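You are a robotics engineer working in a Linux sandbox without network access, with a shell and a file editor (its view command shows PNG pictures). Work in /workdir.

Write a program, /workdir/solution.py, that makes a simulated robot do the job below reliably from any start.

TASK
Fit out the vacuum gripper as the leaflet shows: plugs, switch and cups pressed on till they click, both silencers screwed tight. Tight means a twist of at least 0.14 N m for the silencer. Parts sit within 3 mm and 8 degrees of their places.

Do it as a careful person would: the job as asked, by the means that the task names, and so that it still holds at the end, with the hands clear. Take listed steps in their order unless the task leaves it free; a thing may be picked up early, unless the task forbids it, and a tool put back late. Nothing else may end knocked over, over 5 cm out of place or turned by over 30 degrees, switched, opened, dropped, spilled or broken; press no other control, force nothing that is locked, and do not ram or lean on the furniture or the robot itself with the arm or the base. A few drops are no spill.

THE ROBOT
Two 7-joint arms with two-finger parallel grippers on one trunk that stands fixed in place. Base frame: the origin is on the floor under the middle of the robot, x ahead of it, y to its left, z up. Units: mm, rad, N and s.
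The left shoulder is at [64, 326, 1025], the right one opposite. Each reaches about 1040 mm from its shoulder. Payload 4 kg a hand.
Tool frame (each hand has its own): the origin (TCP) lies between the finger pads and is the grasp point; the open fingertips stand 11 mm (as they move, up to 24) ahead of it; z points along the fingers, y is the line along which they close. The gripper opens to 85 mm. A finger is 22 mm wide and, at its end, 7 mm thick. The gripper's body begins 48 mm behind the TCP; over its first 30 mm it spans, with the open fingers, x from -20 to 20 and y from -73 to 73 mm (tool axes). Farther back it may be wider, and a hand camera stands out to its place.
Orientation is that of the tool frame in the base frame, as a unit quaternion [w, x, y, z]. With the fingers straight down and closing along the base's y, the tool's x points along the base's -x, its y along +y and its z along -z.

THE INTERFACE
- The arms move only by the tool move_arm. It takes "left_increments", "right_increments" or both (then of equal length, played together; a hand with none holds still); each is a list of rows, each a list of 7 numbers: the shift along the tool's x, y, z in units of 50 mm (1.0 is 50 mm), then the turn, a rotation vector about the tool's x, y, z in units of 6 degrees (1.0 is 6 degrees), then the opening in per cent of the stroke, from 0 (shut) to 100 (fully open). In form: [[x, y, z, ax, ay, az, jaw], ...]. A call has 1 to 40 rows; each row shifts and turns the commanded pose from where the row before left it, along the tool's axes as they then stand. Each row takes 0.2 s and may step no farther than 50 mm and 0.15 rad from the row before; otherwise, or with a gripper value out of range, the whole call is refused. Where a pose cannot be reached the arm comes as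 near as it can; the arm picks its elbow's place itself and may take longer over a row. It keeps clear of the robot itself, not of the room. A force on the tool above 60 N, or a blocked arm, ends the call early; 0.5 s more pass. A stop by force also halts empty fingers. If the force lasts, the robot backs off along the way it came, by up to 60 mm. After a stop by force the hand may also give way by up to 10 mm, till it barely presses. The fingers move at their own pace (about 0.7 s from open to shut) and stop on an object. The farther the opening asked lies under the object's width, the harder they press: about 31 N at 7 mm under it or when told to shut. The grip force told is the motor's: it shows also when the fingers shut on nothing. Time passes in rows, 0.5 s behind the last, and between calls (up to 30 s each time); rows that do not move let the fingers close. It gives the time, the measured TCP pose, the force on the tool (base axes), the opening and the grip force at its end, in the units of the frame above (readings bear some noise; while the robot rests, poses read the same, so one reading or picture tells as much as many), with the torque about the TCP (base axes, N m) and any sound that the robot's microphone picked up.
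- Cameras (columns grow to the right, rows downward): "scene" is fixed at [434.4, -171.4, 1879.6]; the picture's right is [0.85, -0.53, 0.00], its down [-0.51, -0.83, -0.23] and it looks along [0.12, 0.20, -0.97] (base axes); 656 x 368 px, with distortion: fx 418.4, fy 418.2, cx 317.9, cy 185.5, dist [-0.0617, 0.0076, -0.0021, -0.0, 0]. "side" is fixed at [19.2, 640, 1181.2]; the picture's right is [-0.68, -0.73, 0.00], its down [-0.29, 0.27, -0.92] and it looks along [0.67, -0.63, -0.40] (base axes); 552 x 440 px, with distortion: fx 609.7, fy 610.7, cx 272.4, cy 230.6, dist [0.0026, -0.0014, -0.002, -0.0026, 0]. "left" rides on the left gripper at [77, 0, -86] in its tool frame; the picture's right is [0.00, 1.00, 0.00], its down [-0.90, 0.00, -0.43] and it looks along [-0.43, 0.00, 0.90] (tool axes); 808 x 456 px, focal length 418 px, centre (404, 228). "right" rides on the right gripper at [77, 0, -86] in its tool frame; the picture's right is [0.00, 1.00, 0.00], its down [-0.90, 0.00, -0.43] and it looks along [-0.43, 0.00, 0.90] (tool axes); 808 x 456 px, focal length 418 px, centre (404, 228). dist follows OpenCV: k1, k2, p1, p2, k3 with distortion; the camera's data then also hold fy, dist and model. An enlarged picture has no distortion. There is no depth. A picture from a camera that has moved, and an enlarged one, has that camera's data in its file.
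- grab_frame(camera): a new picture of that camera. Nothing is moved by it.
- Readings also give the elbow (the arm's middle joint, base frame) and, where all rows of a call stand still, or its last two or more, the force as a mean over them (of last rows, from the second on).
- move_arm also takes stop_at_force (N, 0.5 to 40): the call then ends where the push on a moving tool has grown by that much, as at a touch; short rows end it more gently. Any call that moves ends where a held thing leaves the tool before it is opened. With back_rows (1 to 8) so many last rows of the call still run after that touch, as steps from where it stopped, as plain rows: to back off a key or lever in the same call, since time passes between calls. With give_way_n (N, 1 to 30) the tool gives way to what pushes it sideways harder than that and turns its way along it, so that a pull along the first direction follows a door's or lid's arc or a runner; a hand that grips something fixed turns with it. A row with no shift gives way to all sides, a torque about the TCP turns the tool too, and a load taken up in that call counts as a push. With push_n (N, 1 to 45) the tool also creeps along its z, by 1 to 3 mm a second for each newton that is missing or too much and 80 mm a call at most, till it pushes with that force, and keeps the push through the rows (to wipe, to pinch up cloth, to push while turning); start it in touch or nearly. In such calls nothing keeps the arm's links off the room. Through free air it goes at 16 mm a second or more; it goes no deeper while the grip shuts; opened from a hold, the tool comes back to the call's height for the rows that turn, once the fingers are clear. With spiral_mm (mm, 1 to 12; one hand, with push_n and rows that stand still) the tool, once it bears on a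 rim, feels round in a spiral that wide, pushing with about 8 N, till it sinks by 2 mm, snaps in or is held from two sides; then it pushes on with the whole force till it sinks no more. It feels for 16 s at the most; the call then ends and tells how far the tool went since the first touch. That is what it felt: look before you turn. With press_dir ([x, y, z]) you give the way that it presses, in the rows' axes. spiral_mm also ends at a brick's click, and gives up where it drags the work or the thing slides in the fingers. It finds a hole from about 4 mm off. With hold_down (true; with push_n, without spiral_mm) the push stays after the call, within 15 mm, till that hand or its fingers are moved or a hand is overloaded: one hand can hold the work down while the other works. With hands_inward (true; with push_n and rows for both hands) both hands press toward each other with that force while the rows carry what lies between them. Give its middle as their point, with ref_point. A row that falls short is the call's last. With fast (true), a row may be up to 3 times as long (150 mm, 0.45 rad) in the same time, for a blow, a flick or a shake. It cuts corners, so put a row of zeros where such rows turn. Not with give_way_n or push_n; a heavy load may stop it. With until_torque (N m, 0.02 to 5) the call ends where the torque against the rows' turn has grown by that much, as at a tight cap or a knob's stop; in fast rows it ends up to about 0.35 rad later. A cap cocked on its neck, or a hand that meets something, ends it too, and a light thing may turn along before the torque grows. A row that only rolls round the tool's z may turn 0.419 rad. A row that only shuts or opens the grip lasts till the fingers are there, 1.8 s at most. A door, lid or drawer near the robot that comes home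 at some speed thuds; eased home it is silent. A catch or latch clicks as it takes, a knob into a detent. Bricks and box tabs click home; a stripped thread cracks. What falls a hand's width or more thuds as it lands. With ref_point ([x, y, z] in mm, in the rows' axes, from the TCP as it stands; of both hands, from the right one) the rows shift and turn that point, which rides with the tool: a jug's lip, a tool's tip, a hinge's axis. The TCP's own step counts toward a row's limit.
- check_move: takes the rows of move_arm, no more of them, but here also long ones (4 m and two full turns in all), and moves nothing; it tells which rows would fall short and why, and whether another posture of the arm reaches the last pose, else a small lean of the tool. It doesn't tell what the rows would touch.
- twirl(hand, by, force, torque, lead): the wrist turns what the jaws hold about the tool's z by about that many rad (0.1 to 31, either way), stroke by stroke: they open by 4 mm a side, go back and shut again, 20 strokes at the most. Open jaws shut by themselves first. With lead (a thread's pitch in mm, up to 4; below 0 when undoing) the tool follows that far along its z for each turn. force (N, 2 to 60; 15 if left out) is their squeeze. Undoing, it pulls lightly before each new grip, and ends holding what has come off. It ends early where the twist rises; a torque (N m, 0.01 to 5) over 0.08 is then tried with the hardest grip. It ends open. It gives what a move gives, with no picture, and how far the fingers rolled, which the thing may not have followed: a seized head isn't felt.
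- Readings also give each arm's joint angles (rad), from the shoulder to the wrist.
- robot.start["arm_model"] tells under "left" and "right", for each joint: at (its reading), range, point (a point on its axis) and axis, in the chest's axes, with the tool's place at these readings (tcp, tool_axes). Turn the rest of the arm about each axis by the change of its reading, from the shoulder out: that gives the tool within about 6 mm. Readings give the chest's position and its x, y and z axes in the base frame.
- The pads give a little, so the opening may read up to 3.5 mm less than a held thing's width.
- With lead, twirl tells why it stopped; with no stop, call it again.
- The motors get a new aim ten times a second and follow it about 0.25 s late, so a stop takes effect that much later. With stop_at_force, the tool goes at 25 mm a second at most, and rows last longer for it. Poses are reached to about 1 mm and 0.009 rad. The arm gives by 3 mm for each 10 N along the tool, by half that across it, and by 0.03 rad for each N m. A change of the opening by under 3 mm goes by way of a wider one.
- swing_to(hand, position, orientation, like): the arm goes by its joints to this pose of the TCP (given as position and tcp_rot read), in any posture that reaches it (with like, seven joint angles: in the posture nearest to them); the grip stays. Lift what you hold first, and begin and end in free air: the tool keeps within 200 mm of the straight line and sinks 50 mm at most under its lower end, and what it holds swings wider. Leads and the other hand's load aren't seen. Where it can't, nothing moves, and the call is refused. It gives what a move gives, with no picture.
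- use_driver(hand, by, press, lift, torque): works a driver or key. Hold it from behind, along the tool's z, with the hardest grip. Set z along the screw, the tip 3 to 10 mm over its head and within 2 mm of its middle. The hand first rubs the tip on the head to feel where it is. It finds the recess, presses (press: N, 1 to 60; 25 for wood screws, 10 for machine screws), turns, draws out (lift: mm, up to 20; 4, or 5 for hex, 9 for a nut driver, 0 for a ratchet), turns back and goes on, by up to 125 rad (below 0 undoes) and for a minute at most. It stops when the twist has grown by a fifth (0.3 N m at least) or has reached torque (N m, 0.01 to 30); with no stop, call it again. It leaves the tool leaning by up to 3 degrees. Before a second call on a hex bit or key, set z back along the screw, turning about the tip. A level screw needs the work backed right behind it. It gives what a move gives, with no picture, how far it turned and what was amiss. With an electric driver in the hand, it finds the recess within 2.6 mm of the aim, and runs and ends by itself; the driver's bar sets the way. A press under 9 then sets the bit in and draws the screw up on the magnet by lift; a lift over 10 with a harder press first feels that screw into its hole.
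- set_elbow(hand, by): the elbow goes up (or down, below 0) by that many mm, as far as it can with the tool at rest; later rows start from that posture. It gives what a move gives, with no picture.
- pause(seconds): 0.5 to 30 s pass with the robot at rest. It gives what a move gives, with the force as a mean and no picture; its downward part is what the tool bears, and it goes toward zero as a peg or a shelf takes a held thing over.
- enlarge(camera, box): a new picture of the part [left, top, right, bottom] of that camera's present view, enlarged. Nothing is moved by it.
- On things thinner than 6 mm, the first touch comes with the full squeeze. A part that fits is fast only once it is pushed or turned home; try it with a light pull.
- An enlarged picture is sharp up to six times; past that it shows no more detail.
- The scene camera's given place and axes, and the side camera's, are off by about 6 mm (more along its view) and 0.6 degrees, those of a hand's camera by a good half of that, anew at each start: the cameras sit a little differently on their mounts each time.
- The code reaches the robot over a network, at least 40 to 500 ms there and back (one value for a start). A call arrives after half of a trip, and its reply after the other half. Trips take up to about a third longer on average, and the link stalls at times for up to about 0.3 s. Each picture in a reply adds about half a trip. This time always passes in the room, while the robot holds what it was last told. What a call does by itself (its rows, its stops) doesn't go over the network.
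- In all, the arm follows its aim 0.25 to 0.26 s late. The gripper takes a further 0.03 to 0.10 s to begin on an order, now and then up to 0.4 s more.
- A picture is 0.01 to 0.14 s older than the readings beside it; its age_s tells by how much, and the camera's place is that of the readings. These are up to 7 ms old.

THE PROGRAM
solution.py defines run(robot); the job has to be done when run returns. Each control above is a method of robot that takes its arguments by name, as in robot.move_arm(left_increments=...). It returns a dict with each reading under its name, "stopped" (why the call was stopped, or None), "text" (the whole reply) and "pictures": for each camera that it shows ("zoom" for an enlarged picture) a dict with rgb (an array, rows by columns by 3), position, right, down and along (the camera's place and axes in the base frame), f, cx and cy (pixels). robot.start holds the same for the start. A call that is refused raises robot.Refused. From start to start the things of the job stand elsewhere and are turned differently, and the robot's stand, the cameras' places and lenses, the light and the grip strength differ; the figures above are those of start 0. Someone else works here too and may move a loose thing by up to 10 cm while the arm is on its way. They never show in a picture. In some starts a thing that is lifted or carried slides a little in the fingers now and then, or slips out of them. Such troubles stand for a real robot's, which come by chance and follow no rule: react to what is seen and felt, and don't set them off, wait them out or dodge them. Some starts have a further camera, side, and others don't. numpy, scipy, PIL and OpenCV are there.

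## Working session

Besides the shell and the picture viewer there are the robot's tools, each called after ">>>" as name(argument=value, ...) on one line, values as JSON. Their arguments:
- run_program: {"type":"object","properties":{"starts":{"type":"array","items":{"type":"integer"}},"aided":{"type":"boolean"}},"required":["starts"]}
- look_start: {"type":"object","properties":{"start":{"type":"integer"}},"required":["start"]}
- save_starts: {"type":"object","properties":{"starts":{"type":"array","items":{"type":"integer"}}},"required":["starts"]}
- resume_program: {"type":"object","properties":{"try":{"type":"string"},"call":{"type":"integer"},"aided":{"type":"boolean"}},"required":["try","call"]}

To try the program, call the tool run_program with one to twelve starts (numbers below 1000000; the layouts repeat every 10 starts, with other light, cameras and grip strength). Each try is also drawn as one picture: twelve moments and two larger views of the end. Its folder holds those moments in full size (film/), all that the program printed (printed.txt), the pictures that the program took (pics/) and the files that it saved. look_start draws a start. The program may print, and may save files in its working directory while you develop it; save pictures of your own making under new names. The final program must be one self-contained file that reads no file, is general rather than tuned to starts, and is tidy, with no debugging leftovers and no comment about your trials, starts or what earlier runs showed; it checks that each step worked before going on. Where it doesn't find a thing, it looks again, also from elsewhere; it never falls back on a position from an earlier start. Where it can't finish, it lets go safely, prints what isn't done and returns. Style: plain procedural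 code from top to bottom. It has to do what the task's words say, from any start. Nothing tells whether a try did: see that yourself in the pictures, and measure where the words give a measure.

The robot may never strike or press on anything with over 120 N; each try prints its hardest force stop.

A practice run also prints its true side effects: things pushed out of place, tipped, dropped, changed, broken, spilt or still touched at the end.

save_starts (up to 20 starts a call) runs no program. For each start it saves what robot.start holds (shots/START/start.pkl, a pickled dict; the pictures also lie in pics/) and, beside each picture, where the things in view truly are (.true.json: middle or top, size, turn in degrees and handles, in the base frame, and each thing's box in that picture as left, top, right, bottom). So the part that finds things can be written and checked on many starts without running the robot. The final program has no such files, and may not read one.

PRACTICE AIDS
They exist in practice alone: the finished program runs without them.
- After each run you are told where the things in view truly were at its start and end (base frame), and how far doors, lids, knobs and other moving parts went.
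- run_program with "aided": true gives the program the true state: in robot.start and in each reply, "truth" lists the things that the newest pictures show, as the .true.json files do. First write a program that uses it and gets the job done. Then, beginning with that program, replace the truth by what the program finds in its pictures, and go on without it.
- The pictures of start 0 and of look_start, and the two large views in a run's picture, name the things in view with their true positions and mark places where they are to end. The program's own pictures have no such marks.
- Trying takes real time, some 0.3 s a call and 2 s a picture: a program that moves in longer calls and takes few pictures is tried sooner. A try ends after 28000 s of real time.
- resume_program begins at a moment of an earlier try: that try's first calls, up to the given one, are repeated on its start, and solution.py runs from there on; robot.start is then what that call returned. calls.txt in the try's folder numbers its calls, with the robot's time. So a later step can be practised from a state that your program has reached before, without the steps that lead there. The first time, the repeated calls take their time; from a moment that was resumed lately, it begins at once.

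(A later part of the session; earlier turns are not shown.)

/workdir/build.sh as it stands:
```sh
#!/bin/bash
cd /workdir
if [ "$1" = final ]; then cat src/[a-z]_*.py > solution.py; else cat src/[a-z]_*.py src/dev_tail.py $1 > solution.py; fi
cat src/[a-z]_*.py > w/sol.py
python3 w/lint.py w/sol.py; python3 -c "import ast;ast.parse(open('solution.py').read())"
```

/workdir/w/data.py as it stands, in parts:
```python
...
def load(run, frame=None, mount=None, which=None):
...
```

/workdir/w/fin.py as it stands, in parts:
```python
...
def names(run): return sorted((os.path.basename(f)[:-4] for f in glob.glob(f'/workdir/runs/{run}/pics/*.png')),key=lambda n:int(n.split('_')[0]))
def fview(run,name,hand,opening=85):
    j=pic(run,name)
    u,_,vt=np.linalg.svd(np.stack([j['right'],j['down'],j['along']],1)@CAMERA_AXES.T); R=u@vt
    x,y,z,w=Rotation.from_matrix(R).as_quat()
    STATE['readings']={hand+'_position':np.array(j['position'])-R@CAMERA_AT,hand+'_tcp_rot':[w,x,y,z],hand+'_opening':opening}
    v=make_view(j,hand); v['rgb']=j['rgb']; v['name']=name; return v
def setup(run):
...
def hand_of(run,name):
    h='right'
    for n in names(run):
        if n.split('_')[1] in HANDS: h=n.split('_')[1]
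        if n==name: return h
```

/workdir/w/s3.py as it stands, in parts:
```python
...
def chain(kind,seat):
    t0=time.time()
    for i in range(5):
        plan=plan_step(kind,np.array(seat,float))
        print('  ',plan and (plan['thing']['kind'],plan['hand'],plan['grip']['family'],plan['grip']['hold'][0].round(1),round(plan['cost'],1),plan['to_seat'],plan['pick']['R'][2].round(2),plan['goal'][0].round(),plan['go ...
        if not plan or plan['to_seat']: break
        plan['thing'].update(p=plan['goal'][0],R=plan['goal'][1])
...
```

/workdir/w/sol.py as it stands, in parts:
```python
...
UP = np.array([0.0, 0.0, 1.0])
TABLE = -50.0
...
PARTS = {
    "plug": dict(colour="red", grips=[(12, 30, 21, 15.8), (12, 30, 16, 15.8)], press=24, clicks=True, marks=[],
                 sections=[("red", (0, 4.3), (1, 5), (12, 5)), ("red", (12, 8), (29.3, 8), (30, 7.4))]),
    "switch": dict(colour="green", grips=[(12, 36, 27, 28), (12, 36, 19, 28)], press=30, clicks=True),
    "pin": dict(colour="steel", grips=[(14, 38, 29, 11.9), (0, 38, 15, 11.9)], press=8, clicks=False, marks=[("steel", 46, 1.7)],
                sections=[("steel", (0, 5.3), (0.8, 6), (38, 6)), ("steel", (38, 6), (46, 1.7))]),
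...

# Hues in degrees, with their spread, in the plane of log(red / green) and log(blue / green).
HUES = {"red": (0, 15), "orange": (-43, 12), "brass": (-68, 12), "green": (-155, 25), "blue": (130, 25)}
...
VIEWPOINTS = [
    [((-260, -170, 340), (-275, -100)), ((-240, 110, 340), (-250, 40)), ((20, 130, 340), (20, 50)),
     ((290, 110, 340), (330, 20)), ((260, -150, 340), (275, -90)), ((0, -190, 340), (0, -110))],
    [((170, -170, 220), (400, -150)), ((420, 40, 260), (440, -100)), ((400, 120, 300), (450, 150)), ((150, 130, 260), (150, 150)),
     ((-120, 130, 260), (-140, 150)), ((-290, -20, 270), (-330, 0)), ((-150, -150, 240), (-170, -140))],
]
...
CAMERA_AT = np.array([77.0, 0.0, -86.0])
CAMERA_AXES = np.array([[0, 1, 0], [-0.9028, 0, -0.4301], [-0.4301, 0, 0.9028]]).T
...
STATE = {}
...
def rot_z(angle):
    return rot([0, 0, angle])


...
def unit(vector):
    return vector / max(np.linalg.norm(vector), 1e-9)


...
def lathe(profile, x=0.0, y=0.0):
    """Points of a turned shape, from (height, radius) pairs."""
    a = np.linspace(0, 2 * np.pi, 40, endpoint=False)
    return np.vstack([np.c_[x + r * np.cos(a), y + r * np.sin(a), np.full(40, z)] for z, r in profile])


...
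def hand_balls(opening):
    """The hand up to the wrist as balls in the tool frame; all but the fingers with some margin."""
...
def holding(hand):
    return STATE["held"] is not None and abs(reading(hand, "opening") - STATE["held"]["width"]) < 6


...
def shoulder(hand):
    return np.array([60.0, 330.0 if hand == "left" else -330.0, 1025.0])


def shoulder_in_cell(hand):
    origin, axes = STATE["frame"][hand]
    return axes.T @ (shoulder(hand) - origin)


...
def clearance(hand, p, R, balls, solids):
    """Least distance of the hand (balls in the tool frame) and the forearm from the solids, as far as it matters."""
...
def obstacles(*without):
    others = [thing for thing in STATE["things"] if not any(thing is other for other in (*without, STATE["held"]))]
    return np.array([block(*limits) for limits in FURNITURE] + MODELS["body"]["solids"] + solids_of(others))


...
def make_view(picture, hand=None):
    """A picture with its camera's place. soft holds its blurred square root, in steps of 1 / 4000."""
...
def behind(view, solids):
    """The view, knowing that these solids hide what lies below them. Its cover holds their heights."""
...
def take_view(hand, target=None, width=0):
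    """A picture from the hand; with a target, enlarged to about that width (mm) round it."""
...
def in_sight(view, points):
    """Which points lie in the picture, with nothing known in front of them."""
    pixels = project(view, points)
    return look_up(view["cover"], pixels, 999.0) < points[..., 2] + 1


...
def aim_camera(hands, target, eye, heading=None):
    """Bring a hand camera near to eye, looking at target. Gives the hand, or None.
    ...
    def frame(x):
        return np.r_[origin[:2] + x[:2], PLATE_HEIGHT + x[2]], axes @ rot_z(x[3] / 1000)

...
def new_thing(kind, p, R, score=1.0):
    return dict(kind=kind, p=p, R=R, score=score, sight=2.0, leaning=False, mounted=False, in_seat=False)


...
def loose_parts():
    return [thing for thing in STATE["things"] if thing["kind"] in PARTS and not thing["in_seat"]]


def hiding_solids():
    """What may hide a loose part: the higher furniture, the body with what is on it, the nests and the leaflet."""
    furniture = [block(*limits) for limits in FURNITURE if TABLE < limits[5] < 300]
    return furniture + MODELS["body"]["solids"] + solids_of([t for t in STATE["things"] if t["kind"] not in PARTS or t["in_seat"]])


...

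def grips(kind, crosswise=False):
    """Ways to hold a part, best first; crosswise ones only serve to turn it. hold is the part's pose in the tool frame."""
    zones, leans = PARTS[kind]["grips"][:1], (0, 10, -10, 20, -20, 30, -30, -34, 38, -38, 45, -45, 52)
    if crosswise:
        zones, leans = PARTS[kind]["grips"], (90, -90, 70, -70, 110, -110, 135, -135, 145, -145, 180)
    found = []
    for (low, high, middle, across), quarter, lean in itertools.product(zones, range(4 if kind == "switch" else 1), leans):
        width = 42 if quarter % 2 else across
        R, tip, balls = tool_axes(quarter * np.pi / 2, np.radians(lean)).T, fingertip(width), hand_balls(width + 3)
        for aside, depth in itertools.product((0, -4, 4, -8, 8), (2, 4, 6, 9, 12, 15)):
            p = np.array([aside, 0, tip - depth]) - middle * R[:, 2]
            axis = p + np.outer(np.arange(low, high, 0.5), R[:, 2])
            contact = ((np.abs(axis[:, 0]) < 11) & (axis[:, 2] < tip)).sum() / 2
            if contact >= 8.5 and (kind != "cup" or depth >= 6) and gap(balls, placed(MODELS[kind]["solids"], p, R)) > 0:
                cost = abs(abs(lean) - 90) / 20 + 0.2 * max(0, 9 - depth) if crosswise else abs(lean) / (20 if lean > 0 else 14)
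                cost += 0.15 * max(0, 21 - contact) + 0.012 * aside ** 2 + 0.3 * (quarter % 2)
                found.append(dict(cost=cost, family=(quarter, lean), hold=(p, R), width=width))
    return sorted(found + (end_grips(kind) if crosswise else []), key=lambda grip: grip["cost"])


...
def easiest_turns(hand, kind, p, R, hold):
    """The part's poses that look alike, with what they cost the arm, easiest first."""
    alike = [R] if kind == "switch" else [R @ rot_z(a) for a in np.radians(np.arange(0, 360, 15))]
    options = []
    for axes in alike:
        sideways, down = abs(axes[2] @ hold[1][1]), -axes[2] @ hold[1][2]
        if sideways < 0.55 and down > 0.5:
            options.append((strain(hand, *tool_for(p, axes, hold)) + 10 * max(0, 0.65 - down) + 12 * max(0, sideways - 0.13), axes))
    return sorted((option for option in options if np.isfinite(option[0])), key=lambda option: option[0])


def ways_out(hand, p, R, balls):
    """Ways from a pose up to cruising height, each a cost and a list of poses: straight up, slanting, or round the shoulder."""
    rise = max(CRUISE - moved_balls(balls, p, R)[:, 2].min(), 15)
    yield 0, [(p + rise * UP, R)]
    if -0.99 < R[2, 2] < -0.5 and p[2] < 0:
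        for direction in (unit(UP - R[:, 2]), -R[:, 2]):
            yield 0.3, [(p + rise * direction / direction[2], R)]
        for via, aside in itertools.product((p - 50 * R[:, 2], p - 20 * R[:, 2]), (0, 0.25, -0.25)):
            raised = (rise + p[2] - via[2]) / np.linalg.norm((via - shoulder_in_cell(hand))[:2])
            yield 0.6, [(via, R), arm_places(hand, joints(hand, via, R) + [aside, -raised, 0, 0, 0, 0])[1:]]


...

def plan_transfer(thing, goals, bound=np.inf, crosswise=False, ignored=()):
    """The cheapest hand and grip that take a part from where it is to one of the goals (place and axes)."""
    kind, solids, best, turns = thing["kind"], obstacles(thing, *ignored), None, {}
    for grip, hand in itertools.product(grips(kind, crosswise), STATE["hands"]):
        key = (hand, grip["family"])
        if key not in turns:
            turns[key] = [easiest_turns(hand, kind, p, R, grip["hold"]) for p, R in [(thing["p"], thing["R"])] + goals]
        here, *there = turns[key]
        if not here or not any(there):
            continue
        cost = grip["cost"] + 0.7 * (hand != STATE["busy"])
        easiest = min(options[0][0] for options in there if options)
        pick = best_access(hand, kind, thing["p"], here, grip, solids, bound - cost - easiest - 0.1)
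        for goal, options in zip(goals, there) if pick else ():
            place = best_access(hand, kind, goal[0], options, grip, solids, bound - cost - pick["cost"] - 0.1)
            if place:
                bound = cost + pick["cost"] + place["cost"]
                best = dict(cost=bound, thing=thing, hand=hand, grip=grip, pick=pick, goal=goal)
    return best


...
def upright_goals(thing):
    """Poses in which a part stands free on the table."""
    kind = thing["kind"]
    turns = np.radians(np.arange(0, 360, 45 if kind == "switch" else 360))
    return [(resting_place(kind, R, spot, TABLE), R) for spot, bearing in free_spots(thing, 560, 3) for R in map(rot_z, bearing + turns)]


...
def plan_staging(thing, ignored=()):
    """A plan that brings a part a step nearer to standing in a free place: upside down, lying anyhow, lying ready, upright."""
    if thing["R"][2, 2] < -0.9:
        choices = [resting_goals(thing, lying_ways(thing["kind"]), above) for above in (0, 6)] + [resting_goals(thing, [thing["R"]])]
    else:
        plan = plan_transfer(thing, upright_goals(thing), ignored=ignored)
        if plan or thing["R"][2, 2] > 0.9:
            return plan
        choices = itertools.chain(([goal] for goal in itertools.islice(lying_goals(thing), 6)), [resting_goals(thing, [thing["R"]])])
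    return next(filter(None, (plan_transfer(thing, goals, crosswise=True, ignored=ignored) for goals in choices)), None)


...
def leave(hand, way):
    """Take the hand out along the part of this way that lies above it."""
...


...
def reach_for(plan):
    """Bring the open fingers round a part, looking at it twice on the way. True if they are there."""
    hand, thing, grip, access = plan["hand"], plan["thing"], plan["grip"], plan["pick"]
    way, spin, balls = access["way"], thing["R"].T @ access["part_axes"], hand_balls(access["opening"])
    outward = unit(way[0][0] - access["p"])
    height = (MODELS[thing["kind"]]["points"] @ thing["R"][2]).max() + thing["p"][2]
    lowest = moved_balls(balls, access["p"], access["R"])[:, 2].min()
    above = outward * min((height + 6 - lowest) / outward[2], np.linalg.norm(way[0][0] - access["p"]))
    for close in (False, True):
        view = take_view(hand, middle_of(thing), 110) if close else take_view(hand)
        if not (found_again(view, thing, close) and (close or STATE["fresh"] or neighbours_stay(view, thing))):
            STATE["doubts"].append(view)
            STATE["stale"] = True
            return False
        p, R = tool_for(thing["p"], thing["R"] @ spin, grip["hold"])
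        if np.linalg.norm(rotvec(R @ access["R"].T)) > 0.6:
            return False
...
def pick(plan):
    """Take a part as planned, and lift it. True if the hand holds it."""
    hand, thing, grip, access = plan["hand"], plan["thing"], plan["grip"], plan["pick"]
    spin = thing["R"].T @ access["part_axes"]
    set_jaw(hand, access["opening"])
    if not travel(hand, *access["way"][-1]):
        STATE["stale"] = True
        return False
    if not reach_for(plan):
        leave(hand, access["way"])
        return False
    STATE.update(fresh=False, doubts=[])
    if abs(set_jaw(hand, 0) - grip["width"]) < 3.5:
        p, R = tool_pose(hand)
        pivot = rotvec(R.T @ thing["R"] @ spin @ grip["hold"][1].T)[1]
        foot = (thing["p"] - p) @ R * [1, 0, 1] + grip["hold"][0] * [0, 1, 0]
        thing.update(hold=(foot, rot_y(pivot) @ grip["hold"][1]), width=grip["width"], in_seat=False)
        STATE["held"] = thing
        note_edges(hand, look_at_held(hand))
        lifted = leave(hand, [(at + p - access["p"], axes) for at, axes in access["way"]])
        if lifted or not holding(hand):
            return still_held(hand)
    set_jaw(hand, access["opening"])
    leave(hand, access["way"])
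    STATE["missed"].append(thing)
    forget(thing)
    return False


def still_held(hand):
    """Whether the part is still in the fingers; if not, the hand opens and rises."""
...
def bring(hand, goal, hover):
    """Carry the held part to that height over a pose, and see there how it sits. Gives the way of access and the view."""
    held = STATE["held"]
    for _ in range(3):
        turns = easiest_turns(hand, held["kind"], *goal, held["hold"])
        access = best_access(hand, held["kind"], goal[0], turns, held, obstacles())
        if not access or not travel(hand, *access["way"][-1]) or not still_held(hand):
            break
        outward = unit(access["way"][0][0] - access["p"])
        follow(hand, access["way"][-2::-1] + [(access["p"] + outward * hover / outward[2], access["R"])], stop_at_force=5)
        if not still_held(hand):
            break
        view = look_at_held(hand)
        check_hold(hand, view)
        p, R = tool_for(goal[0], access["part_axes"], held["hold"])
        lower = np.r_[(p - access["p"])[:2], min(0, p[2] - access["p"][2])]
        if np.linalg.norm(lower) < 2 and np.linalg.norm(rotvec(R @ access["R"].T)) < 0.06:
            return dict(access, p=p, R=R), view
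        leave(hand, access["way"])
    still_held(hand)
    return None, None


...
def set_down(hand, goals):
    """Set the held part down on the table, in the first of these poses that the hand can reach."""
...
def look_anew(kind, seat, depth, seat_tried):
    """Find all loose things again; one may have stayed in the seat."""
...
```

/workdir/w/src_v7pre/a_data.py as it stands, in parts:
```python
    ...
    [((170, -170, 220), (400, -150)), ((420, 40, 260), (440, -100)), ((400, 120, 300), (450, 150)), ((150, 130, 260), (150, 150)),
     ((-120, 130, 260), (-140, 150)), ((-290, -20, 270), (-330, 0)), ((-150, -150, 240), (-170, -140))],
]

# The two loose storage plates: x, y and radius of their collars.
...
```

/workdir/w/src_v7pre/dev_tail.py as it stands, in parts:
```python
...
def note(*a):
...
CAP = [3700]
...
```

```bash
cd /workdir && cat > w/v4.py <<'E'
from fin import *
import sol
def rmap(run,kind):
    setup(run); STATE.update(fresh=True,busy='right',allowance=0)
    base=[t for t in pickle.load(open('th213_472.pkl','rb')) if t['kind'] not in PARTS]
    print(run,kind,shoulder_in_cell('right'))
    for y in (-130,-175,-220):
        s=''
        for x in (400,440,480,520,550):
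            th=new_thing(kind,np.array([x,y,-50.]),np.eye(3)); STATE['things']=base+[th]
            t=time.time(); plan=plan_staging(th)
            s+=f" {plan['hand'][0]}{plan['grip']['family'][1]:4d}/{plan['cost']:4.1f}/{time.time()-t:3.1f}s" if plan else f'      --   {time.time()-t:3.1f}s'
        print(y,s,flush=True)
for a in sys.argv[1:]:
    r,k=a.split(':'); rmap('027_start'+r,k)
E
cd w; (python3 v4.py 213:silencer 210:plug > a.txt &  python3 v4.py 211:sleeve 216:cup > b.txt; wait); cat a.txt b.txt
cd /workdir; python3 - <<'E'
def sub(f,a,b):
    s=open(f).read(); assert s.count(a)==1,(f,a,s.count(a)); open(f,'w').write(s.replace(a,b))
g='src/g_plan.py'
sub(g,'''def grips(kind, crosswise=False):
    """Ways to hold a part, best first; crosswise ones only serve to turn it. hold is the part's pose in the tool frame."""
    zones, leans = PARTS[kind]["grips"][:1], (0, 10, -10, 20, -20, 30, -30, -34, 38, -38, 45, -45, 52)
    if crosswise:
        zones, leans = PARTS[kind]["grips"], (90, -90, 70, -70, 110, -110, 135, -135, 145, -145, 180)
    found = []
    for (low, high, middle, across), quarter, lean in itertools.product(zones, range(4 if kind == "switch" else 1), leans):''',
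'''def grips(kind, sort="steep"):
    """Ways to hold a part with this sort of grip, best first. hold is the part's pose in the tool frame."""
    crosswise, found = sort == "crosswise", []
    zones = PARTS[kind]["grips"][:2 if crosswise else 1]
    for (low, high, middle, across), quarter, lean in itertools.product(zones, range(4 if kind == "switch" else 1), LEANS[sort]):''')
sub(g,'if sideways < 0.55 and down > 0.5:','if sideways < 0.55 and down > (0.25 if R[2, 2] > 0.99 else 0.5):')
sub(g,'''    """Ways from a pose up to cruising height, each a cost and a list of poses: straight up, slanting, or round the shoulder."""''',
'''    """Ways from a pose up to cruising height, each a cost and a list of poses: straight up, slanting, or back and then round the shoulder."""''')
sub(g,'''    if -0.99 < R[2, 2] < -0.5 and p[2] < 0:''','''    if R[2, 2] > -0.99 and p[2] < 0:''')
sub(g,'''        for via, aside in itertools.product((p - 50 * R[:, 2], p - 20 * R[:, 2]), (0, 0.25, -0.25)):
            raised = (rise + p[2] - via[2]) / np.linalg.norm((via - shoulder_in_cell(hand))[:2])
            yield 0.6, [''','''        stops = [(0.6, p - back * R[:, 2]) for back in (50, 20)]
        if R[2, 2] > -0.65:
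            stops += [(2, p + up * UP - back * unit(R[:, 2] * [1, 1, 0])) for up, back in ((25, 80), (12, 80), (25, 150), (12, 150), (15, 220))]
        for (cost, via), aside in itertools.product(stops, (0, 0.25, -0.25)):
            raised = (rise + p[2] - via[2]) / np.linalg.norm((via - shoulder_in_cell(hand))[:2])
            yield cost, [''')
sub(g,'''def plan_transfer(thing, goals, bound=np.inf, crosswise=False, ignored=()):''','''def plan_transfer(thing, goals, bound=np.inf, sort="steep", ignored=()):''')
sub(g,'grips(kind, crosswise), STATE','grips(kind, sort), STATE')
sub(g,'''        if plan or thing["R"][2, 2] > 0.9:
            return plan
''','''        if plan or thing["R"][2, 2] > 0.9:
            return plan or plan_transfer(thing, upright_goals(thing), sort="flat", ignored=ignored)
''')
sub(g,'goals, crosswise=True, ignored','goals, sort="crosswise", ignored')
sub('src/a_data.py','''# Hues in degrees''','''# How far the fingers lean from a part's axis (degrees): steep grips seat it, flat ones get it out from under
# the furniture, and crosswise ones turn it.
LEANS = {"steep": (0, 10, -10, 20, -20, 30, -30, -34, 38, -38, 45, -45, 52), "flat": (-49, -53, -57, 58, 64, 68, 72),
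         "crosswise": (90, -90, 70, -70, 110, -110, 135, -135, 145, -145, 180)}

# Hues in degrees''')
h='src/h_work.py'
sub(h,'''np.linalg.norm(way[0][0] - access["p"]))
    for close''','''np.linalg.norm(way[0][0] - access["p"]), 65)
    for close''')
sub(h,'''        lifted = leave(hand, [(at + p - access["p"], axes) for at, axes in access["way"]])
        if lifted or not holding(hand):
            return still_held(hand)
''','''        way = [(at + p - access["p"], axes) for at, axes in access["way"]]
        if leave(hand, way):
            return still_held(hand)
        if not holding(hand):
            leave(hand, way)
            return still_held(hand)
''')
E
./build.sh; cd w; (python3 v4.py 213:silencer 210:plug > a.txt &  python3 v4.py 211:sleeve 216:cup > b.txt; wait); cat a.txt b.txt; cp solution_v7.py ../solution.py
```

```text
027_start213 silencer [ 244.96 -659.29  234.89]
-130  r -30/ 3.2/1.5s r -34/ 3.5/1.5s r -34/ 3.6/1.5s r -34/ 3.8/1.5s r -38/ 3.9/1.5s
-175  r -45/ 4.2/1.8s      --   2.3s      --   2.3s      --   2.2s      --   2.1s
-220  r -45/ 4.2/1.8s      --   2.0s      --   2.0s      --   2.0s      --   2.1s
027_start210 plug [ 297.46 -658.6   234.6 ]
-130  r -30/ 3.6/1.7s r -30/ 3.7/1.4s r -30/ 3.7/1.4s r -30/ 3.9/1.6s r -30/ 3.8/1.4s
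-175  r -38/ 4.7/3.0s r -45/ 8.4/4.4s      --   3.3s      --   3.2s r -45/ 8.5/2.8s
-220  r -38/ 4.7/2.3s r -45/ 9.5/2.8s      --   2.0s      --   2.1s      --   2.0s
027_start211 sleeve [ 203.74 -444.53  234.98]
-130  r -30/ 2.5/0.8s r -30/ 2.5/0.7s r -30/ 2.5/0.8s r -30/ 2.6/0.8s r -30/ 2.6/0.8s
-175  r -45/ 3.9/1.6s r -45/ 3.9/1.6s r -45/ 4.0/1.9s r -45/ 4.0/2.0s r -45/ 4.0/2.1s
-220  r -45/ 4.0/0.7s      --   1.2s      --   1.4s      --   1.5s      --   1.7s
027_start216 cup [  58.39 -443.55  234.72]
-130  r -30/ 2.9/0.8s r -30/ 3.0/0.8s r -30/ 2.9/0.8s r -30/ 3.1/0.8s r -30/ 3.1/0.8s
-175  r -45/ 4.2/1.3s r -45/ 4.2/1.2s r -45/ 4.5/1.4s r -45/ 4.5/1.4s r -45/ 4.6/1.3s
-220  r -45/ 4.6/1.3s      --   1.4s      --   1.5s      --   1.5s      --   1.5s
longest line 151
027_start213 silencer [ 244.96 -659.29  234.89]
-130  r -30/ 3.2/1.5s r -34/ 3.5/1.7s r -34/ 3.6/1.8s r -34/ 3.8/1.8s r -38/ 3.9/1.8s
-175  r -45/ 4.2/2.2s r -53/ 5.9/7.3s r -57/ 7.6/8.7s r -53/ 7.5/10.6s r -53/ 7.9/7.2s
-220  r -45/ 4.2/1.8s r -53/ 6.0/5.7s r -57/ 9.3/6.3s r  64/11.3/7.8s r  68/12.3/5.5s
027_start210 plug [ 297.46 -658.6   234.6 ]
-130  r -30/ 3.6/1.5s r -30/ 3.7/1.3s r -30/ 3.7/1.3s r -30/ 3.9/1.4s r -30/ 3.8/1.2s
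-175  r -38/ 4.7/2.4s r -45/ 8.4/3.9s r -53/ 8.6/8.1s r -53/ 8.6/6.9s r -45/ 8.5/2.3s
-220  r -38/ 4.7/1.9s r -45/ 9.5/2.4s r  58/ 9.6/5.2s r  64/10.8/4.5s r  64/11.3/3.5s
027_start211 sleeve [ 203.74 -444.53  234.98]
-130  r -30/ 2.5/0.7s r -30/ 2.5/0.7s r -30/ 2.5/0.9s r -30/ 2.6/0.9s r -30/ 2.6/1.0s
-175  r -45/ 3.9/1.8s r -45/ 3.9/1.8s r -45/ 4.0/2.1s r -45/ 4.0/2.2s r -45/ 4.0/2.3s
-220  r -45/ 4.0/0.7s r -53/ 6.5/4.4s r -49/ 6.7/5.6s r -53/ 6.7/5.8s r -53/ 6.7/5.7s
027_start216 cup [  58.39 -443.55  234.72]
-130  r -30/ 2.9/0.9s r -30/ 3.0/0.9s r -30/ 2.9/0.9s r -30/ 3.1/0.9s r -30/ 3.1/0.8s
-175  r -45/ 4.2/1.3s r -45/ 4.2/1.2s r -45/ 4.5/1.2s r -45/ 4.5/1.1s r -45/ 4.6/1.1s
-220  r -45/ 4.6/1.1s r -53/ 6.9/4.2s r -53/ 6.5/4.1s r -53/ 6.3/3.8s r -53/ 6.9/4.1s
```

```bash
cd /workdir && python3 - <<'E'
def sub(f,a,b):
    s=open(f).read(); assert s.count(a)==1,(f,a,s.count(a)); open(f,'w').write(s.replace(a,b))
sub('src/h_work.py','outward * hover / outward[2], access','outward * min(hover / outward[2], 80), access')
E
./build.sh; cp w/solution_v7.py solution.py; cd w; cat > v5.py <<'E'
from fin import *
import sol
def cover(views):
    views=[behind(v,hiding_solids()) for v in views]
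    for y in range(-100,-231,-25):
        print(y,' '.join('%.1f'%sum(in_sight(v,lathe([(0,12),(30,12)],x,y)+[0,0,-49.5]).mean() for v in views) for x in range(340,581,20)))
for run,rng,op in (('027_start213',(472,520),41),('027_start215',(204,249),41),('027_start218',(139,183),30)):
    setup(run); ns=[n for n in names(run) if rng[0]<=int(n.split('_')[0])<=rng[1]]
    print(run); views=[fview(run,n,hand_of(run,n),op) for n in ns]; cover(views)
    STATE['things']=[t for t in pickle.load(open('th213_472.pkl','rb')) if t['kind'] not in PARTS]; STATE['busy']='right'
    extra=[]
    for eye,target in eval(sys.argv[1]):
        got=[]
        sol.travel=lambda h,p,R: got.append((h,p,R)) or True
        h=aim_camera(STATE['hands'],np.array([*target,TABLE]),np.array(eye,float))
        if not h: print(eye,'none'); continue
        h,p,R=got[0]; o,A=STATE['frame'][h]; print(eye,h,p+R@CAMERA_AT,R[:,2],round(clearance(h,p,R,hand_balls(85),obstacles())))
        x,y,z,w=Rotation.from_matrix(A@R).as_quat()
        STATE['readings']={h+'_position':o+A@p,h+'_tcp_rot':[w,x,y,z],h+'_opening':op}
        C=A@R@CAMERA_AXES
        extra.append(make_view(dict(rgb=np.zeros((456,808,3),np.uint8),f=418,cx=404,cy=228,position=o+A@(p+R@CAMERA_AT),right=C[:,0],down=C[:,1],along=C[:,2]),h))
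    cover(views+extra)
E
python3 v5.py "[((230,-150,120),(430,-230)),((470,30,150),(490,-240))]"
```

```text
longest line 151
027_start213
-100 6.0 5.7 4.6 3.4 3.0 2.5 2.5 2.8 3.0 3.0 3.0 3.0 3.0
-125 5.3 5.1 4.1 3.5 2.7 2.0 2.0 2.1 2.4 3.0 3.0 3.0 3.0
-150 3.3 2.9 3.2 3.1 2.4 2.0 2.0 1.8 1.4 1.9 2.6 2.8 2.9
-175 2.7 2.3 2.4 2.7 2.2 2.0 2.0 1.8 1.1 1.0 1.5 2.1 2.3
-200 2.4 2.2 2.3 2.3 2.1 1.9 1.6 1.2 0.5 0.6 0.8 1.4 1.8
-225 1.9 2.0 2.5 2.2 2.0 1.8 1.5 1.0 0.2 0.1 0.3 0.7 1.1
(230, -150, 120) right [ 230. -150.  120.] [ 0.82  0.13 -0.55] 30
(470, 30, 150) left [215.9  -87.62 150.  ] [ 0.89 -0.   -0.46] 30
-100 7.6 7.4 6.2 5.1 4.7 4.2 4.2 4.5 4.7 4.7 4.8 4.8 4.8
-125 7.3 7.1 6.1 5.5 4.7 4.0 4.0 4.1 4.4 5.0 5.0 5.0 5.0
-150 5.3 4.9 5.2 5.1 4.3 4.0 4.0 3.8 3.4 3.9 4.6 4.8 4.9
-175 4.6 4.3 4.4 4.7 4.2 4.0 4.0 3.8 3.1 3.0 3.5 4.1 4.3
-200 3.6 3.8 4.1 4.3 4.1 3.9 3.6 3.2 2.5 2.6 2.8 3.5 3.8
-225 2.4 3.1 4.0 4.0 4.0 3.8 3.5 3.0 2.2 2.1 2.3 2.6 3.1
027_start215
-100 5.0 5.1 4.9 4.3 3.5 2.6 2.0 2.0 2.0 2.4 2.7 2.7 2.8
-125 4.8 4.1 3.8 3.9 3.1 2.6 2.2 1.9 1.8 1.9 2.0 2.0 2.1
-150 4.0 3.5 3.7 3.5 2.3 2.2 2.1 1.8 1.2 1.4 1.9 2.0 2.0
-175 3.8 3.5 3.7 3.7 2.5 2.0 2.0 1.7 1.1 1.0 1.4 1.8 2.0
-200 3.6 3.3 3.7 3.8 2.6 2.0 2.0 1.7 1.1 1.0 1.0 1.2 1.5
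-225 3.1 3.1 3.5 3.4 2.5 2.0 2.0 1.8 1.2 1.0 1.0 1.0 1.0
(230, -150, 120) right [ 230. -150.  120.] [ 0.61 -0.67 -0.42] 25
(470, 30, 150) right [470.  30. 150.] [ 0.02 -0.47 -0.88] 28
-100 6.0 6.1 6.1 5.7 5.0 4.0 3.5 3.2 3.0 3.4 3.7 3.7 3.8
-125 6.2 5.8 5.8 5.9 5.0 4.2 3.7 3.1 2.8 2.9 3.0 3.0 3.1
-150 5.3 5.3 5.7 5.5 4.3 3.8 3.6 3.0 2.2 2.4 2.9 3.0 3.1
-175 5.0 5.1 5.6 5.7 4.5 3.7 3.5 3.0 2.1 2.2 2.8 3.3 3.6
-200 5.3 5.1 5.6 5.8 4.6 3.9 3.8 3.5 2.6 2.6 2.6 3.0 3.5
-225 5.1 5.1 5.5 5.4 4.5 4.0 4.0 3.8 3.2 3.0 3.0 2.9 3.0
027_start218
-100 4.6 5.0 4.4 3.9 3.3 2.3 1.6 1.7 2.0 2.1 2.1 2.4 2.7
-125 3.4 4.2 3.9 3.5 3.4 2.6 2.2 1.5 1.6 1.9 2.0 2.0 2.1
-150 2.7 2.5 2.7 2.8 2.9 2.6 2.3 1.4 1.0 1.4 1.8 2.0 2.0
-175 2.1 2.0 1.9 2.0 2.2 2.1 2.1 1.4 1.0 1.0 1.2 1.6 2.0
-200 2.0 2.0 1.9 1.9 2.0 2.0 2.0 1.4 1.0 1.0 1.0 1.0 1.3
-225 1.5 1.5 1.6 1.9 2.0 2.0 2.0 1.6 1.0 1.0 1.0 1.0 1.0
(230, -150, 120) right [ 230. -150.  120.] [ 0.64 -0.66 -0.39] 32
(470, 30, 150) right [470.  30. 150.] [ 0.08 -0.47 -0.88] 31
-100 5.6 6.2 5.8 5.3 4.6 3.5 2.6 2.7 3.0 3.1 3.1 3.4 3.7
-125 4.7 6.1 5.9 5.3 4.9 3.9 3.2 2.5 2.5 3.0 3.1 3.1 3.3
-150 3.9 4.2 4.7 4.6 4.4 3.9 3.3 2.4 2.1 2.7 3.3 3.5 3.6
-175 3.2 3.4 3.7 4.0 3.9 3.6 3.3 2.6 2.5 2.5 3.0 3.6 4.0
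-200 3.7 3.6 3.7 3.9 3.9 3.8 3.8 3.1 2.7 2.8 3.0 3.0 3.3
-225 3.5 3.5 3.6 3.9 4.0 3.9 4.0 3.6 3.0 3.0 3.0 3.0 3.0
```

```bash
cd /workdir && python3 - <<'E'
def sub(f,a,b):
    s=open(f).read(); assert s.count(a)==1,(f,a,s.count(a)); open(f,'w').write(s.replace(a,b))
sub('src/a_data.py','''((-150, -150, 240), (-170, -140))],
''','''((-150, -150, 240), (-170, -140))],
    [((220, -150, 145), (430, -230)), ((470, 30, 150), (490, -240))],
''')
E
cat src/dev_tail.py w/drop.py w/key.sh; ./build.sh; cp w/solution_v7.py solution.py; cd w; python3 v5.py "[((220,-150,145),(430,-230)),((470,30,150),(490,-240))]" | grep -A6 "^(470"
```

```text
# ================= DEV ONLY =================
import pickle, time, traceback
np.set_printoptions(precision=2, suppress=True, linewidth=200)
DEVLOG = []
TRACE = []
def tr(*a):
    TRACE.append(' '.join(str(x) for x in a).replace('np.float64', ''))
def note(*a):
    tr('>>', *a)
def short(R): return 'y%.0f l%.0f' % (np.degrees(np.arctan2(R[0, 1], -R[1, 1])), np.degrees(np.arcsin(np.clip(R[2, 0], -1, 1))))
_call = call
CAP = [3700]
class Capped(BaseException): pass
def call(control, **kw):
    if STATE['readings']['t'] - STATE['robot'].start['t'] + 0.3 * STATE.get('n', 0) * (STATE['robot'].start['t'] == 0) > CAP[0]: raise Capped('time cap')
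    try:
        r = _call(control, **kw)
    except Exception as e:
        tr('  !!', control, 'refused', str(e)[:300]); raise
    STATE['n'] = STATE.get('n', 0) + 1
    if control in ('move_arm', 'swing_to', 'twirl', 'set_elbow'):
        h = kw.get('hand') or ('left' if 'left_increments' in kw else 'right')
        p, R = tool_pose(h); A = STATE['frame'][h][1]
        o = {k: v for k, v in kw.items() if 'increments' not in k and k not in ('hand', 'position', 'orientation', 'like', 'press_dir')}
        e = {k: (v[:110] if isinstance(v, str) else v) for k, v in r.items() if v is not None and not k.startswith(('left_', 'right_', 'chest', 'text', 'pictures', 'truth', 'stopped in', 'stops so')) and 'allow' not in k and k != 't'}
        if 'stopped' in e: e['stopped'] = e['stopped'].replace('stopped in ', '').replace('the force on the tool changed by as much as was asked', 'TOUCH').split('; the comm')[0]
        extra = ' dq %s' % np.round(np.array(r[h + '_joint angles']) - kw['like'], 2) if control == 'swing_to' else ' F %s T %s' % (np.round(A.T @ r[h + '_ft_force'], 1), np.round(A.T @ r[h + '_wrist_torque'], 2))
        tr('  #%d t%.1f %s %s' % (STATE['n'], r['t'], control[:2], h[0]), np.round(p, 1), short(R), 'op', r[h + '_opening'], 'g%.0f' % r[h + '_finger_force'], extra, o or '', e or '')
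    elif r.get('heard'): tr('  heard', r['heard'])
    return r
_make_view = make_view
def make_view(picture, hand=None):
    v = _make_view(picture, hand)
    v['id'] = len(DEVLOG)
    tr('  view', v['id'], 'call', STATE.get('n'))
    DEVLOG.append(dict(picture={**picture, 'rgb': cv2.imencode('.jpg', picture['rgb'], [cv2.IMWRITE_JPEG_QUALITY, 97, cv2.IMWRITE_JPEG_SAMPLING_FACTOR, cv2.IMWRITE_JPEG_SAMPLING_FACTOR_444])[1]}, hand=hand, n=STATE.get('n'), frame=dict(STATE['frame']), mount=dict(STATE['mount']),
                       readings={k: x for k, x in STATE['readings'].items() if k.startswith(('left_', 'right_')) or k in ('t', 'truth')},
                       things=[dict(t) for t in STATE['things']], held=STATE['held'] and dict(STATE['held']), busy=STATE['busy'], hands=list(STATE['hands'])))
    return v
def true_near(kind, p, hand):
    o, A = STATE['frame'][hand]; best = None
    for t in STATE['readings'].get('truth') or []:
        if kind in t['name'] and 'centre' in t:
            c = A.T @ (np.array(t['centre']) - o)
            if best is None or np.linalg.norm(c - p) < np.linalg.norm(best[0] - p): best = (c, t.get('tilt'))
    return '' if best is None else 'TRUE-EST %s tilt %s' % (np.round(best[0] - p, 1), best[1])
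def wrap(name, after):
    f = globals()[name]
    def g(*a, **k):
        before = STATE.get('held') and dict(STATE['held'])
        r = f(*a, **k)
        try: after(r, before, *a, **k)
        except Exception: tr(traceback.format_exc())
        return r
    globals()[name] = g
_fit_edges = fit_edges
def fit_edges(shape, views, arrange, spread, reaches, x=None):
    x, met = _fit_edges(shape, views, arrange, spread, reaches, x)
    STATE['met'] = met
    if len(spread) == 10: tr('  calib', len(views), x, 'met %.2f' % met)
    return x, met
_refined = refined
def refined(*a, **k):
    STATE['last'] = _refined(*a, **k); return STATE['last']
_scores = scores
def scores(*a, **k):
    STATE['lastscores'] = _scores(*a, **k); return STATE['lastscores']
wrap('spot_body', lambda r, b, v: tr('  spot', r[0], r[1]))
wrap('find_things', lambda r, b, v: note('things', len(v), 'views; missing', {k: missing(k) for k in PARTS if missing(k)}, ' '.join('%s%s%s:%.2f' % (t['kind'][:3], t['p'][:2].round().astype(int), '' if t['R'][2, 2] > .9 else 'L', merit(t)) for t in STATE['things'] if not t['mounted'])))
wrap('plan_step', lambda r, b, kind, seat: note('PLAN call', STATE['n'], kind, seat, r and (r['thing']['kind'], r['thing']['p'].round(), r['hand'], r['grip']['family'], r['grip']['hold'][0].round(1), 'c%.1f' % r['cost'], 'seat' if r['to_seat'] else 'STAGE %s' % r['goal'][0].round())))
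wrap('found_again', lambda r, b, v, t, c: note('found', r, t['kind'], t['p'].round(1), 'score %.2f sight %.2f' % (STATE['last']['score'], STATE['last']['sight']), true_near(t['kind'], middle_of(t), v['hand'])))
wrap('neighbours_stay', lambda r, b, v, t: r or note('NEIGHBOUR MOVED', STATE['lastscores'][0].max(), STATE['lastscores'][1].mean()))
def _mh(r, b, hand, v, **k):
    t = STATE['held']; p, R = held_pose(hand, t['hold']); p0, R0 = held_pose(hand, b['hold'])
    sc = [edges_along(shrunk(v, 1.5), e['edges'][0] @ v['C'].T + v['c'], e['edges'][1], np.zeros((1, 3)))[0][0] if len(e['edges'][0]) >= 20 else -1 for e in (b, t)]
    d = t['hold'][0] - b['hold'][0]
    note('hold n%d %.2f' % (len(b['edges'][0]), sc[0]), true_near(t['kind'], p0 + R0 @ MODELS[t['kind']]['middle'], hand), *(('SLID %.2f' % sc[1], d.round(1), 'turn %.1f' % np.degrees(rotvec(t['hold'][1] @ b['hold'][1].T))[1], true_near(t['kind'], p + R @ MODELS[t['kind']]['middle'], hand)) if d.any() else ()))
wrap('check_hold', _mh)
wrap('body_shift', lambda r, b, *a: note('shift', r[:2], 'met %.2f' % STATE['met']))
wrap('press_home', lambda r, b, hand, p, R, depth: note('home', r, 'depth', depth, 'off', (tool_pose(hand)[0] - p).round(1), STATE['sounds']))
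wrap('height_in_seat', lambda r, b, hand, kind, seat, d: note('rise', r, 'score %.2f' % STATE['lastscores'][0].max(), true_near(kind, seat + MODELS[kind]['middle'], hand)))
wrap('twist', lambda r, b, *a: tr('     twist %.3f' % r))
wrap('plan_strokes', lambda r, b, t: note('STROKES call', STATE['n'], r and (r['hand'], r['grip']['family'], r['grip']['hold'][0].round(1), r['sweep'])))
wrap('screw_tight', lambda r, b, t: note('SCREWED', r, t['p']))
wrap('still_held', lambda r, b, h: r or not b or note('LOST', b['kind']))
wrap('caught', lambda r, b, h: note('caught', r))
wrap('pick', lambda r, b, p: r or note('PICK FAILED'))
wrap('travel', lambda r, b, *a: r or note('TRAVEL FAILED'))
def snapshot():
    STATE['snaps'].append((STATE['n'], pickle.dumps({k: v for k, v in STATE.items() if k not in ('robot', 'snaps', 'doubts', 'readings', 'last', 'lastscores')})))
_fit_part = fit_part
def fit_part(*a):
    snapshot(); return _fit_part(*a)
_screw = screw_tight
def screw_tight(*a):
    snapshot(); return _screw(*a)
def loud(name):
    f = globals()[name]
    def g(*a):
        try: return f(*a)
        except Exception:
            print(traceback.format_exc()[-1500:]); tr(traceback.format_exc()); raise
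    globals()[name] = g
loud('do_job'); loud('wind_up')
_run = run
def run(robot):
    t0 = time.process_time()
    STATE['snaps'] = []
    try:
        _run(robot)
    except (Exception, Capped):
        print(traceback.format_exc()[-1500:]); tr(traceback.format_exc())
    finally:
        print('cpu %.0f calls %d views %d t %.0f' % (time.process_time() - t0, STATE.get('n', 0), len(DEVLOG), STATE['readings']['t']), {k: sum(k in x for x in TRACE) for k in ('PLAN call', 'STAGE', 'LOST', 'SLID', 'FAILED', 'NEIGHBOUR', '>> things', 'spiral_mm', 'home None', 'home part') if any(k in x for x in TRACE)})
        open('trace.txt', 'w').write('\n'.join(TRACE) + '\n')
        pickle.dump(dict(log=DEVLOG, frame=STATE['frame'], mount=STATE['mount'], snaps=STATE['snaps']), open('log.pkl', 'wb'))

# test only: let go of the part somewhere on its way, to exercise the recovery
_swing = swing
RNG = []
CAP[0] = 5500
def swing(hand, p, R):
    if not RNG: RNG.append(np.random.default_rng(int(STATE['robot'].start['pictures']['scene']['rgb'].sum()) % 100000))
    held = STATE['held']
    if held and holding(hand) and RNG[0].random() < 0.22:
        start, q = joints(hand, *tool_pose(hand)), joints(hand, p, R)
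        if _swing(hand, *arm_places(hand, start + RNG[0].random() * (q - start))[1:]):
            note('TEST DROP', held['kind'], held_pose(hand, held['hold'])[0].round())
            set_jaw(hand, held['width'] + 8); set_jaw(hand, 0)
        return False
    return _swing(hand, p, R)
#!/bin/bash
# key events of a run, compact
grep -n '>>\|Error\|refused' /workdir/runs/$1/trace.txt | grep -v 'found True\|>> shift' | sed 's/array//g; s/TRUE-EST/T/g; s/  */ /g; s/\[ /[/g; s/hold score/hold/; s/>> //' | cut -c1-${2:-170}
longest line 151
(470, 30, 150) left [215.9  -87.62 150.  ] [ 0.89 -0.   -0.46] 30
-100 7.7 7.5 6.4 5.3 4.9 4.5 4.5 4.8 5.0 5.0 5.0 5.0 5.0
-125 7.3 7.1 6.1 5.5 4.7 4.0 4.0 4.1 4.4 5.0 5.0 5.0 5.0
-150 5.3 4.9 5.2 5.1 4.3 4.0 4.0 3.8 3.4 3.9 4.6 4.8 4.9
-175 4.6 4.3 4.4 4.7 4.2 4.0 4.0 3.8 3.1 3.0 3.5 4.1 4.3
-200 3.7 3.8 4.1 4.3 4.1 3.9 3.6 3.2 2.5 2.6 2.8 3.5 3.8
-225 2.6 3.3 4.0 4.0 4.0 3.8 3.5 3.0 2.2 2.1 2.3 2.6 3.1
--
(470, 30, 150) right [470.  30. 150.] [ 0.02 -0.47 -0.88] 28
-100 6.1 6.5 6.5 5.9 4.8 3.7 3.0 3.0 3.0 3.4 3.9 4.0 4.2
-125 6.7 6.1 5.8 5.7 4.6 3.8 3.2 2.9 2.8 3.1 3.4 3.7 3.8
-150 5.8 5.5 5.7 5.4 4.0 3.5 3.1 2.9 2.6 2.9 3.6 4.0 4.0
-175 5.2 5.4 5.7 5.7 4.4 3.7 3.4 3.1 2.6 2.7 3.3 3.8 4.0
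-200 5.1 5.0 5.7 5.8 4.6 4.0 4.0 3.6 2.9 3.0 3.0 3.2 3.5
-225 5.0 5.0 5.5 5.4 4.5 4.0 4.0 3.8 3.2 3.0 3.0 2.9 3.0
--
(470, 30, 150) right [470.  30. 150.] [ 0.08 -0.47 -0.88] 31
-100 5.8 6.5 6.0 5.7 4.8 3.5 2.6 2.7 3.0 3.1 3.1 3.4 3.7
-125 4.9 6.1 5.9 5.3 4.9 3.9 3.2 2.5 2.5 3.0 3.2 3.3 3.4
-150 3.9 4.2 4.7 4.7 4.5 3.9 3.3 2.4 2.2 2.7 3.3 3.7 3.8
-175 3.2 3.4 3.7 4.0 4.0 3.6 3.4 2.6 2.5 2.6 3.0 3.6 4.0
-200 3.6 3.6 3.7 3.9 4.0 3.9 3.8 3.2 2.7 2.8 3.0 3.0 3.3
-225 3.5 3.5 3.6 3.9 4.0 3.9 4.0 3.6 3.0 3.0 3.0 3.0 3.0
```

```bash
cd /workdir && cat > w/deep.py <<'E'

# test only: park parts deep under the shelf, then find and fetch them
CAP[0] = 5500
def work(steps):
    rng = np.random.default_rng(int(STATE['robot'].start['pictures']['scene']['rgb'].sum()) % 100000)
    done = 0
    for kind in rng.permutation(list(PARTS)):
        kind = str(kind)
        if done == 3: break
        goal = (np.array([rng.uniform(450, 520), rng.uniform(-212, -190), TABLE]), np.eye(3))
        goals = [goal] if kind != 'switch' else [(goal[0], rot_z(a)) for a in np.arange(0, 6.2, 0.5)]
        cands = [t for t in loose_parts() if t['kind'] == kind and t['R'][2, 2] > 0.9]
        plan = next(filter(None, (plan_transfer(t, goals, sort='flat') for t in cands)), None)
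        if not plan: note('TEST no way in', kind); continue
        note('TEST park', kind, goal[0].round(), plan['hand'], plan['grip']['family'])
        if not pick(plan):
            look_anew(kind, None, 0, False); continue
        set_down(plan['hand'], itertools.chain([plan['goal']], upright_goals(STATE['held'])))
        done += 1
        for _ in range(3):
            look_anew(kind, None, 0, False)
            deep = [t for t in loose_parts() if t['kind'] == kind and t['p'][0] > 400 and t['p'][1] < -160]
            if not deep: note('TEST not found'); print(kind, 'not found'); break
            plan = plan_staging(deep[0])
            note('TEST fetch', deep[0]['p'], plan and (plan['hand'], plan['grip']['family'], plan['cost'], [(w[0] - plan['pick']['p']).round() for w in plan['pick']['way']]))
            if not plan: print(kind, 'no plan'); break
            if pick(plan):
                set_down(plan['hand'], itertools.chain([plan['goal']], upright_goals(STATE['held'])))
                print(kind, 'fetched', plan['grip']['family']); break
    for eye, target in VIEWPOINTS[2]:
        hand = aim_camera(STATE['hands'], np.array([*target, TABLE]), np.array(eye, float)); note('TEST look', hand)
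        if hand: take_view(hand)
E
./build.sh w/deep.py
```

```text
longest line 151
```

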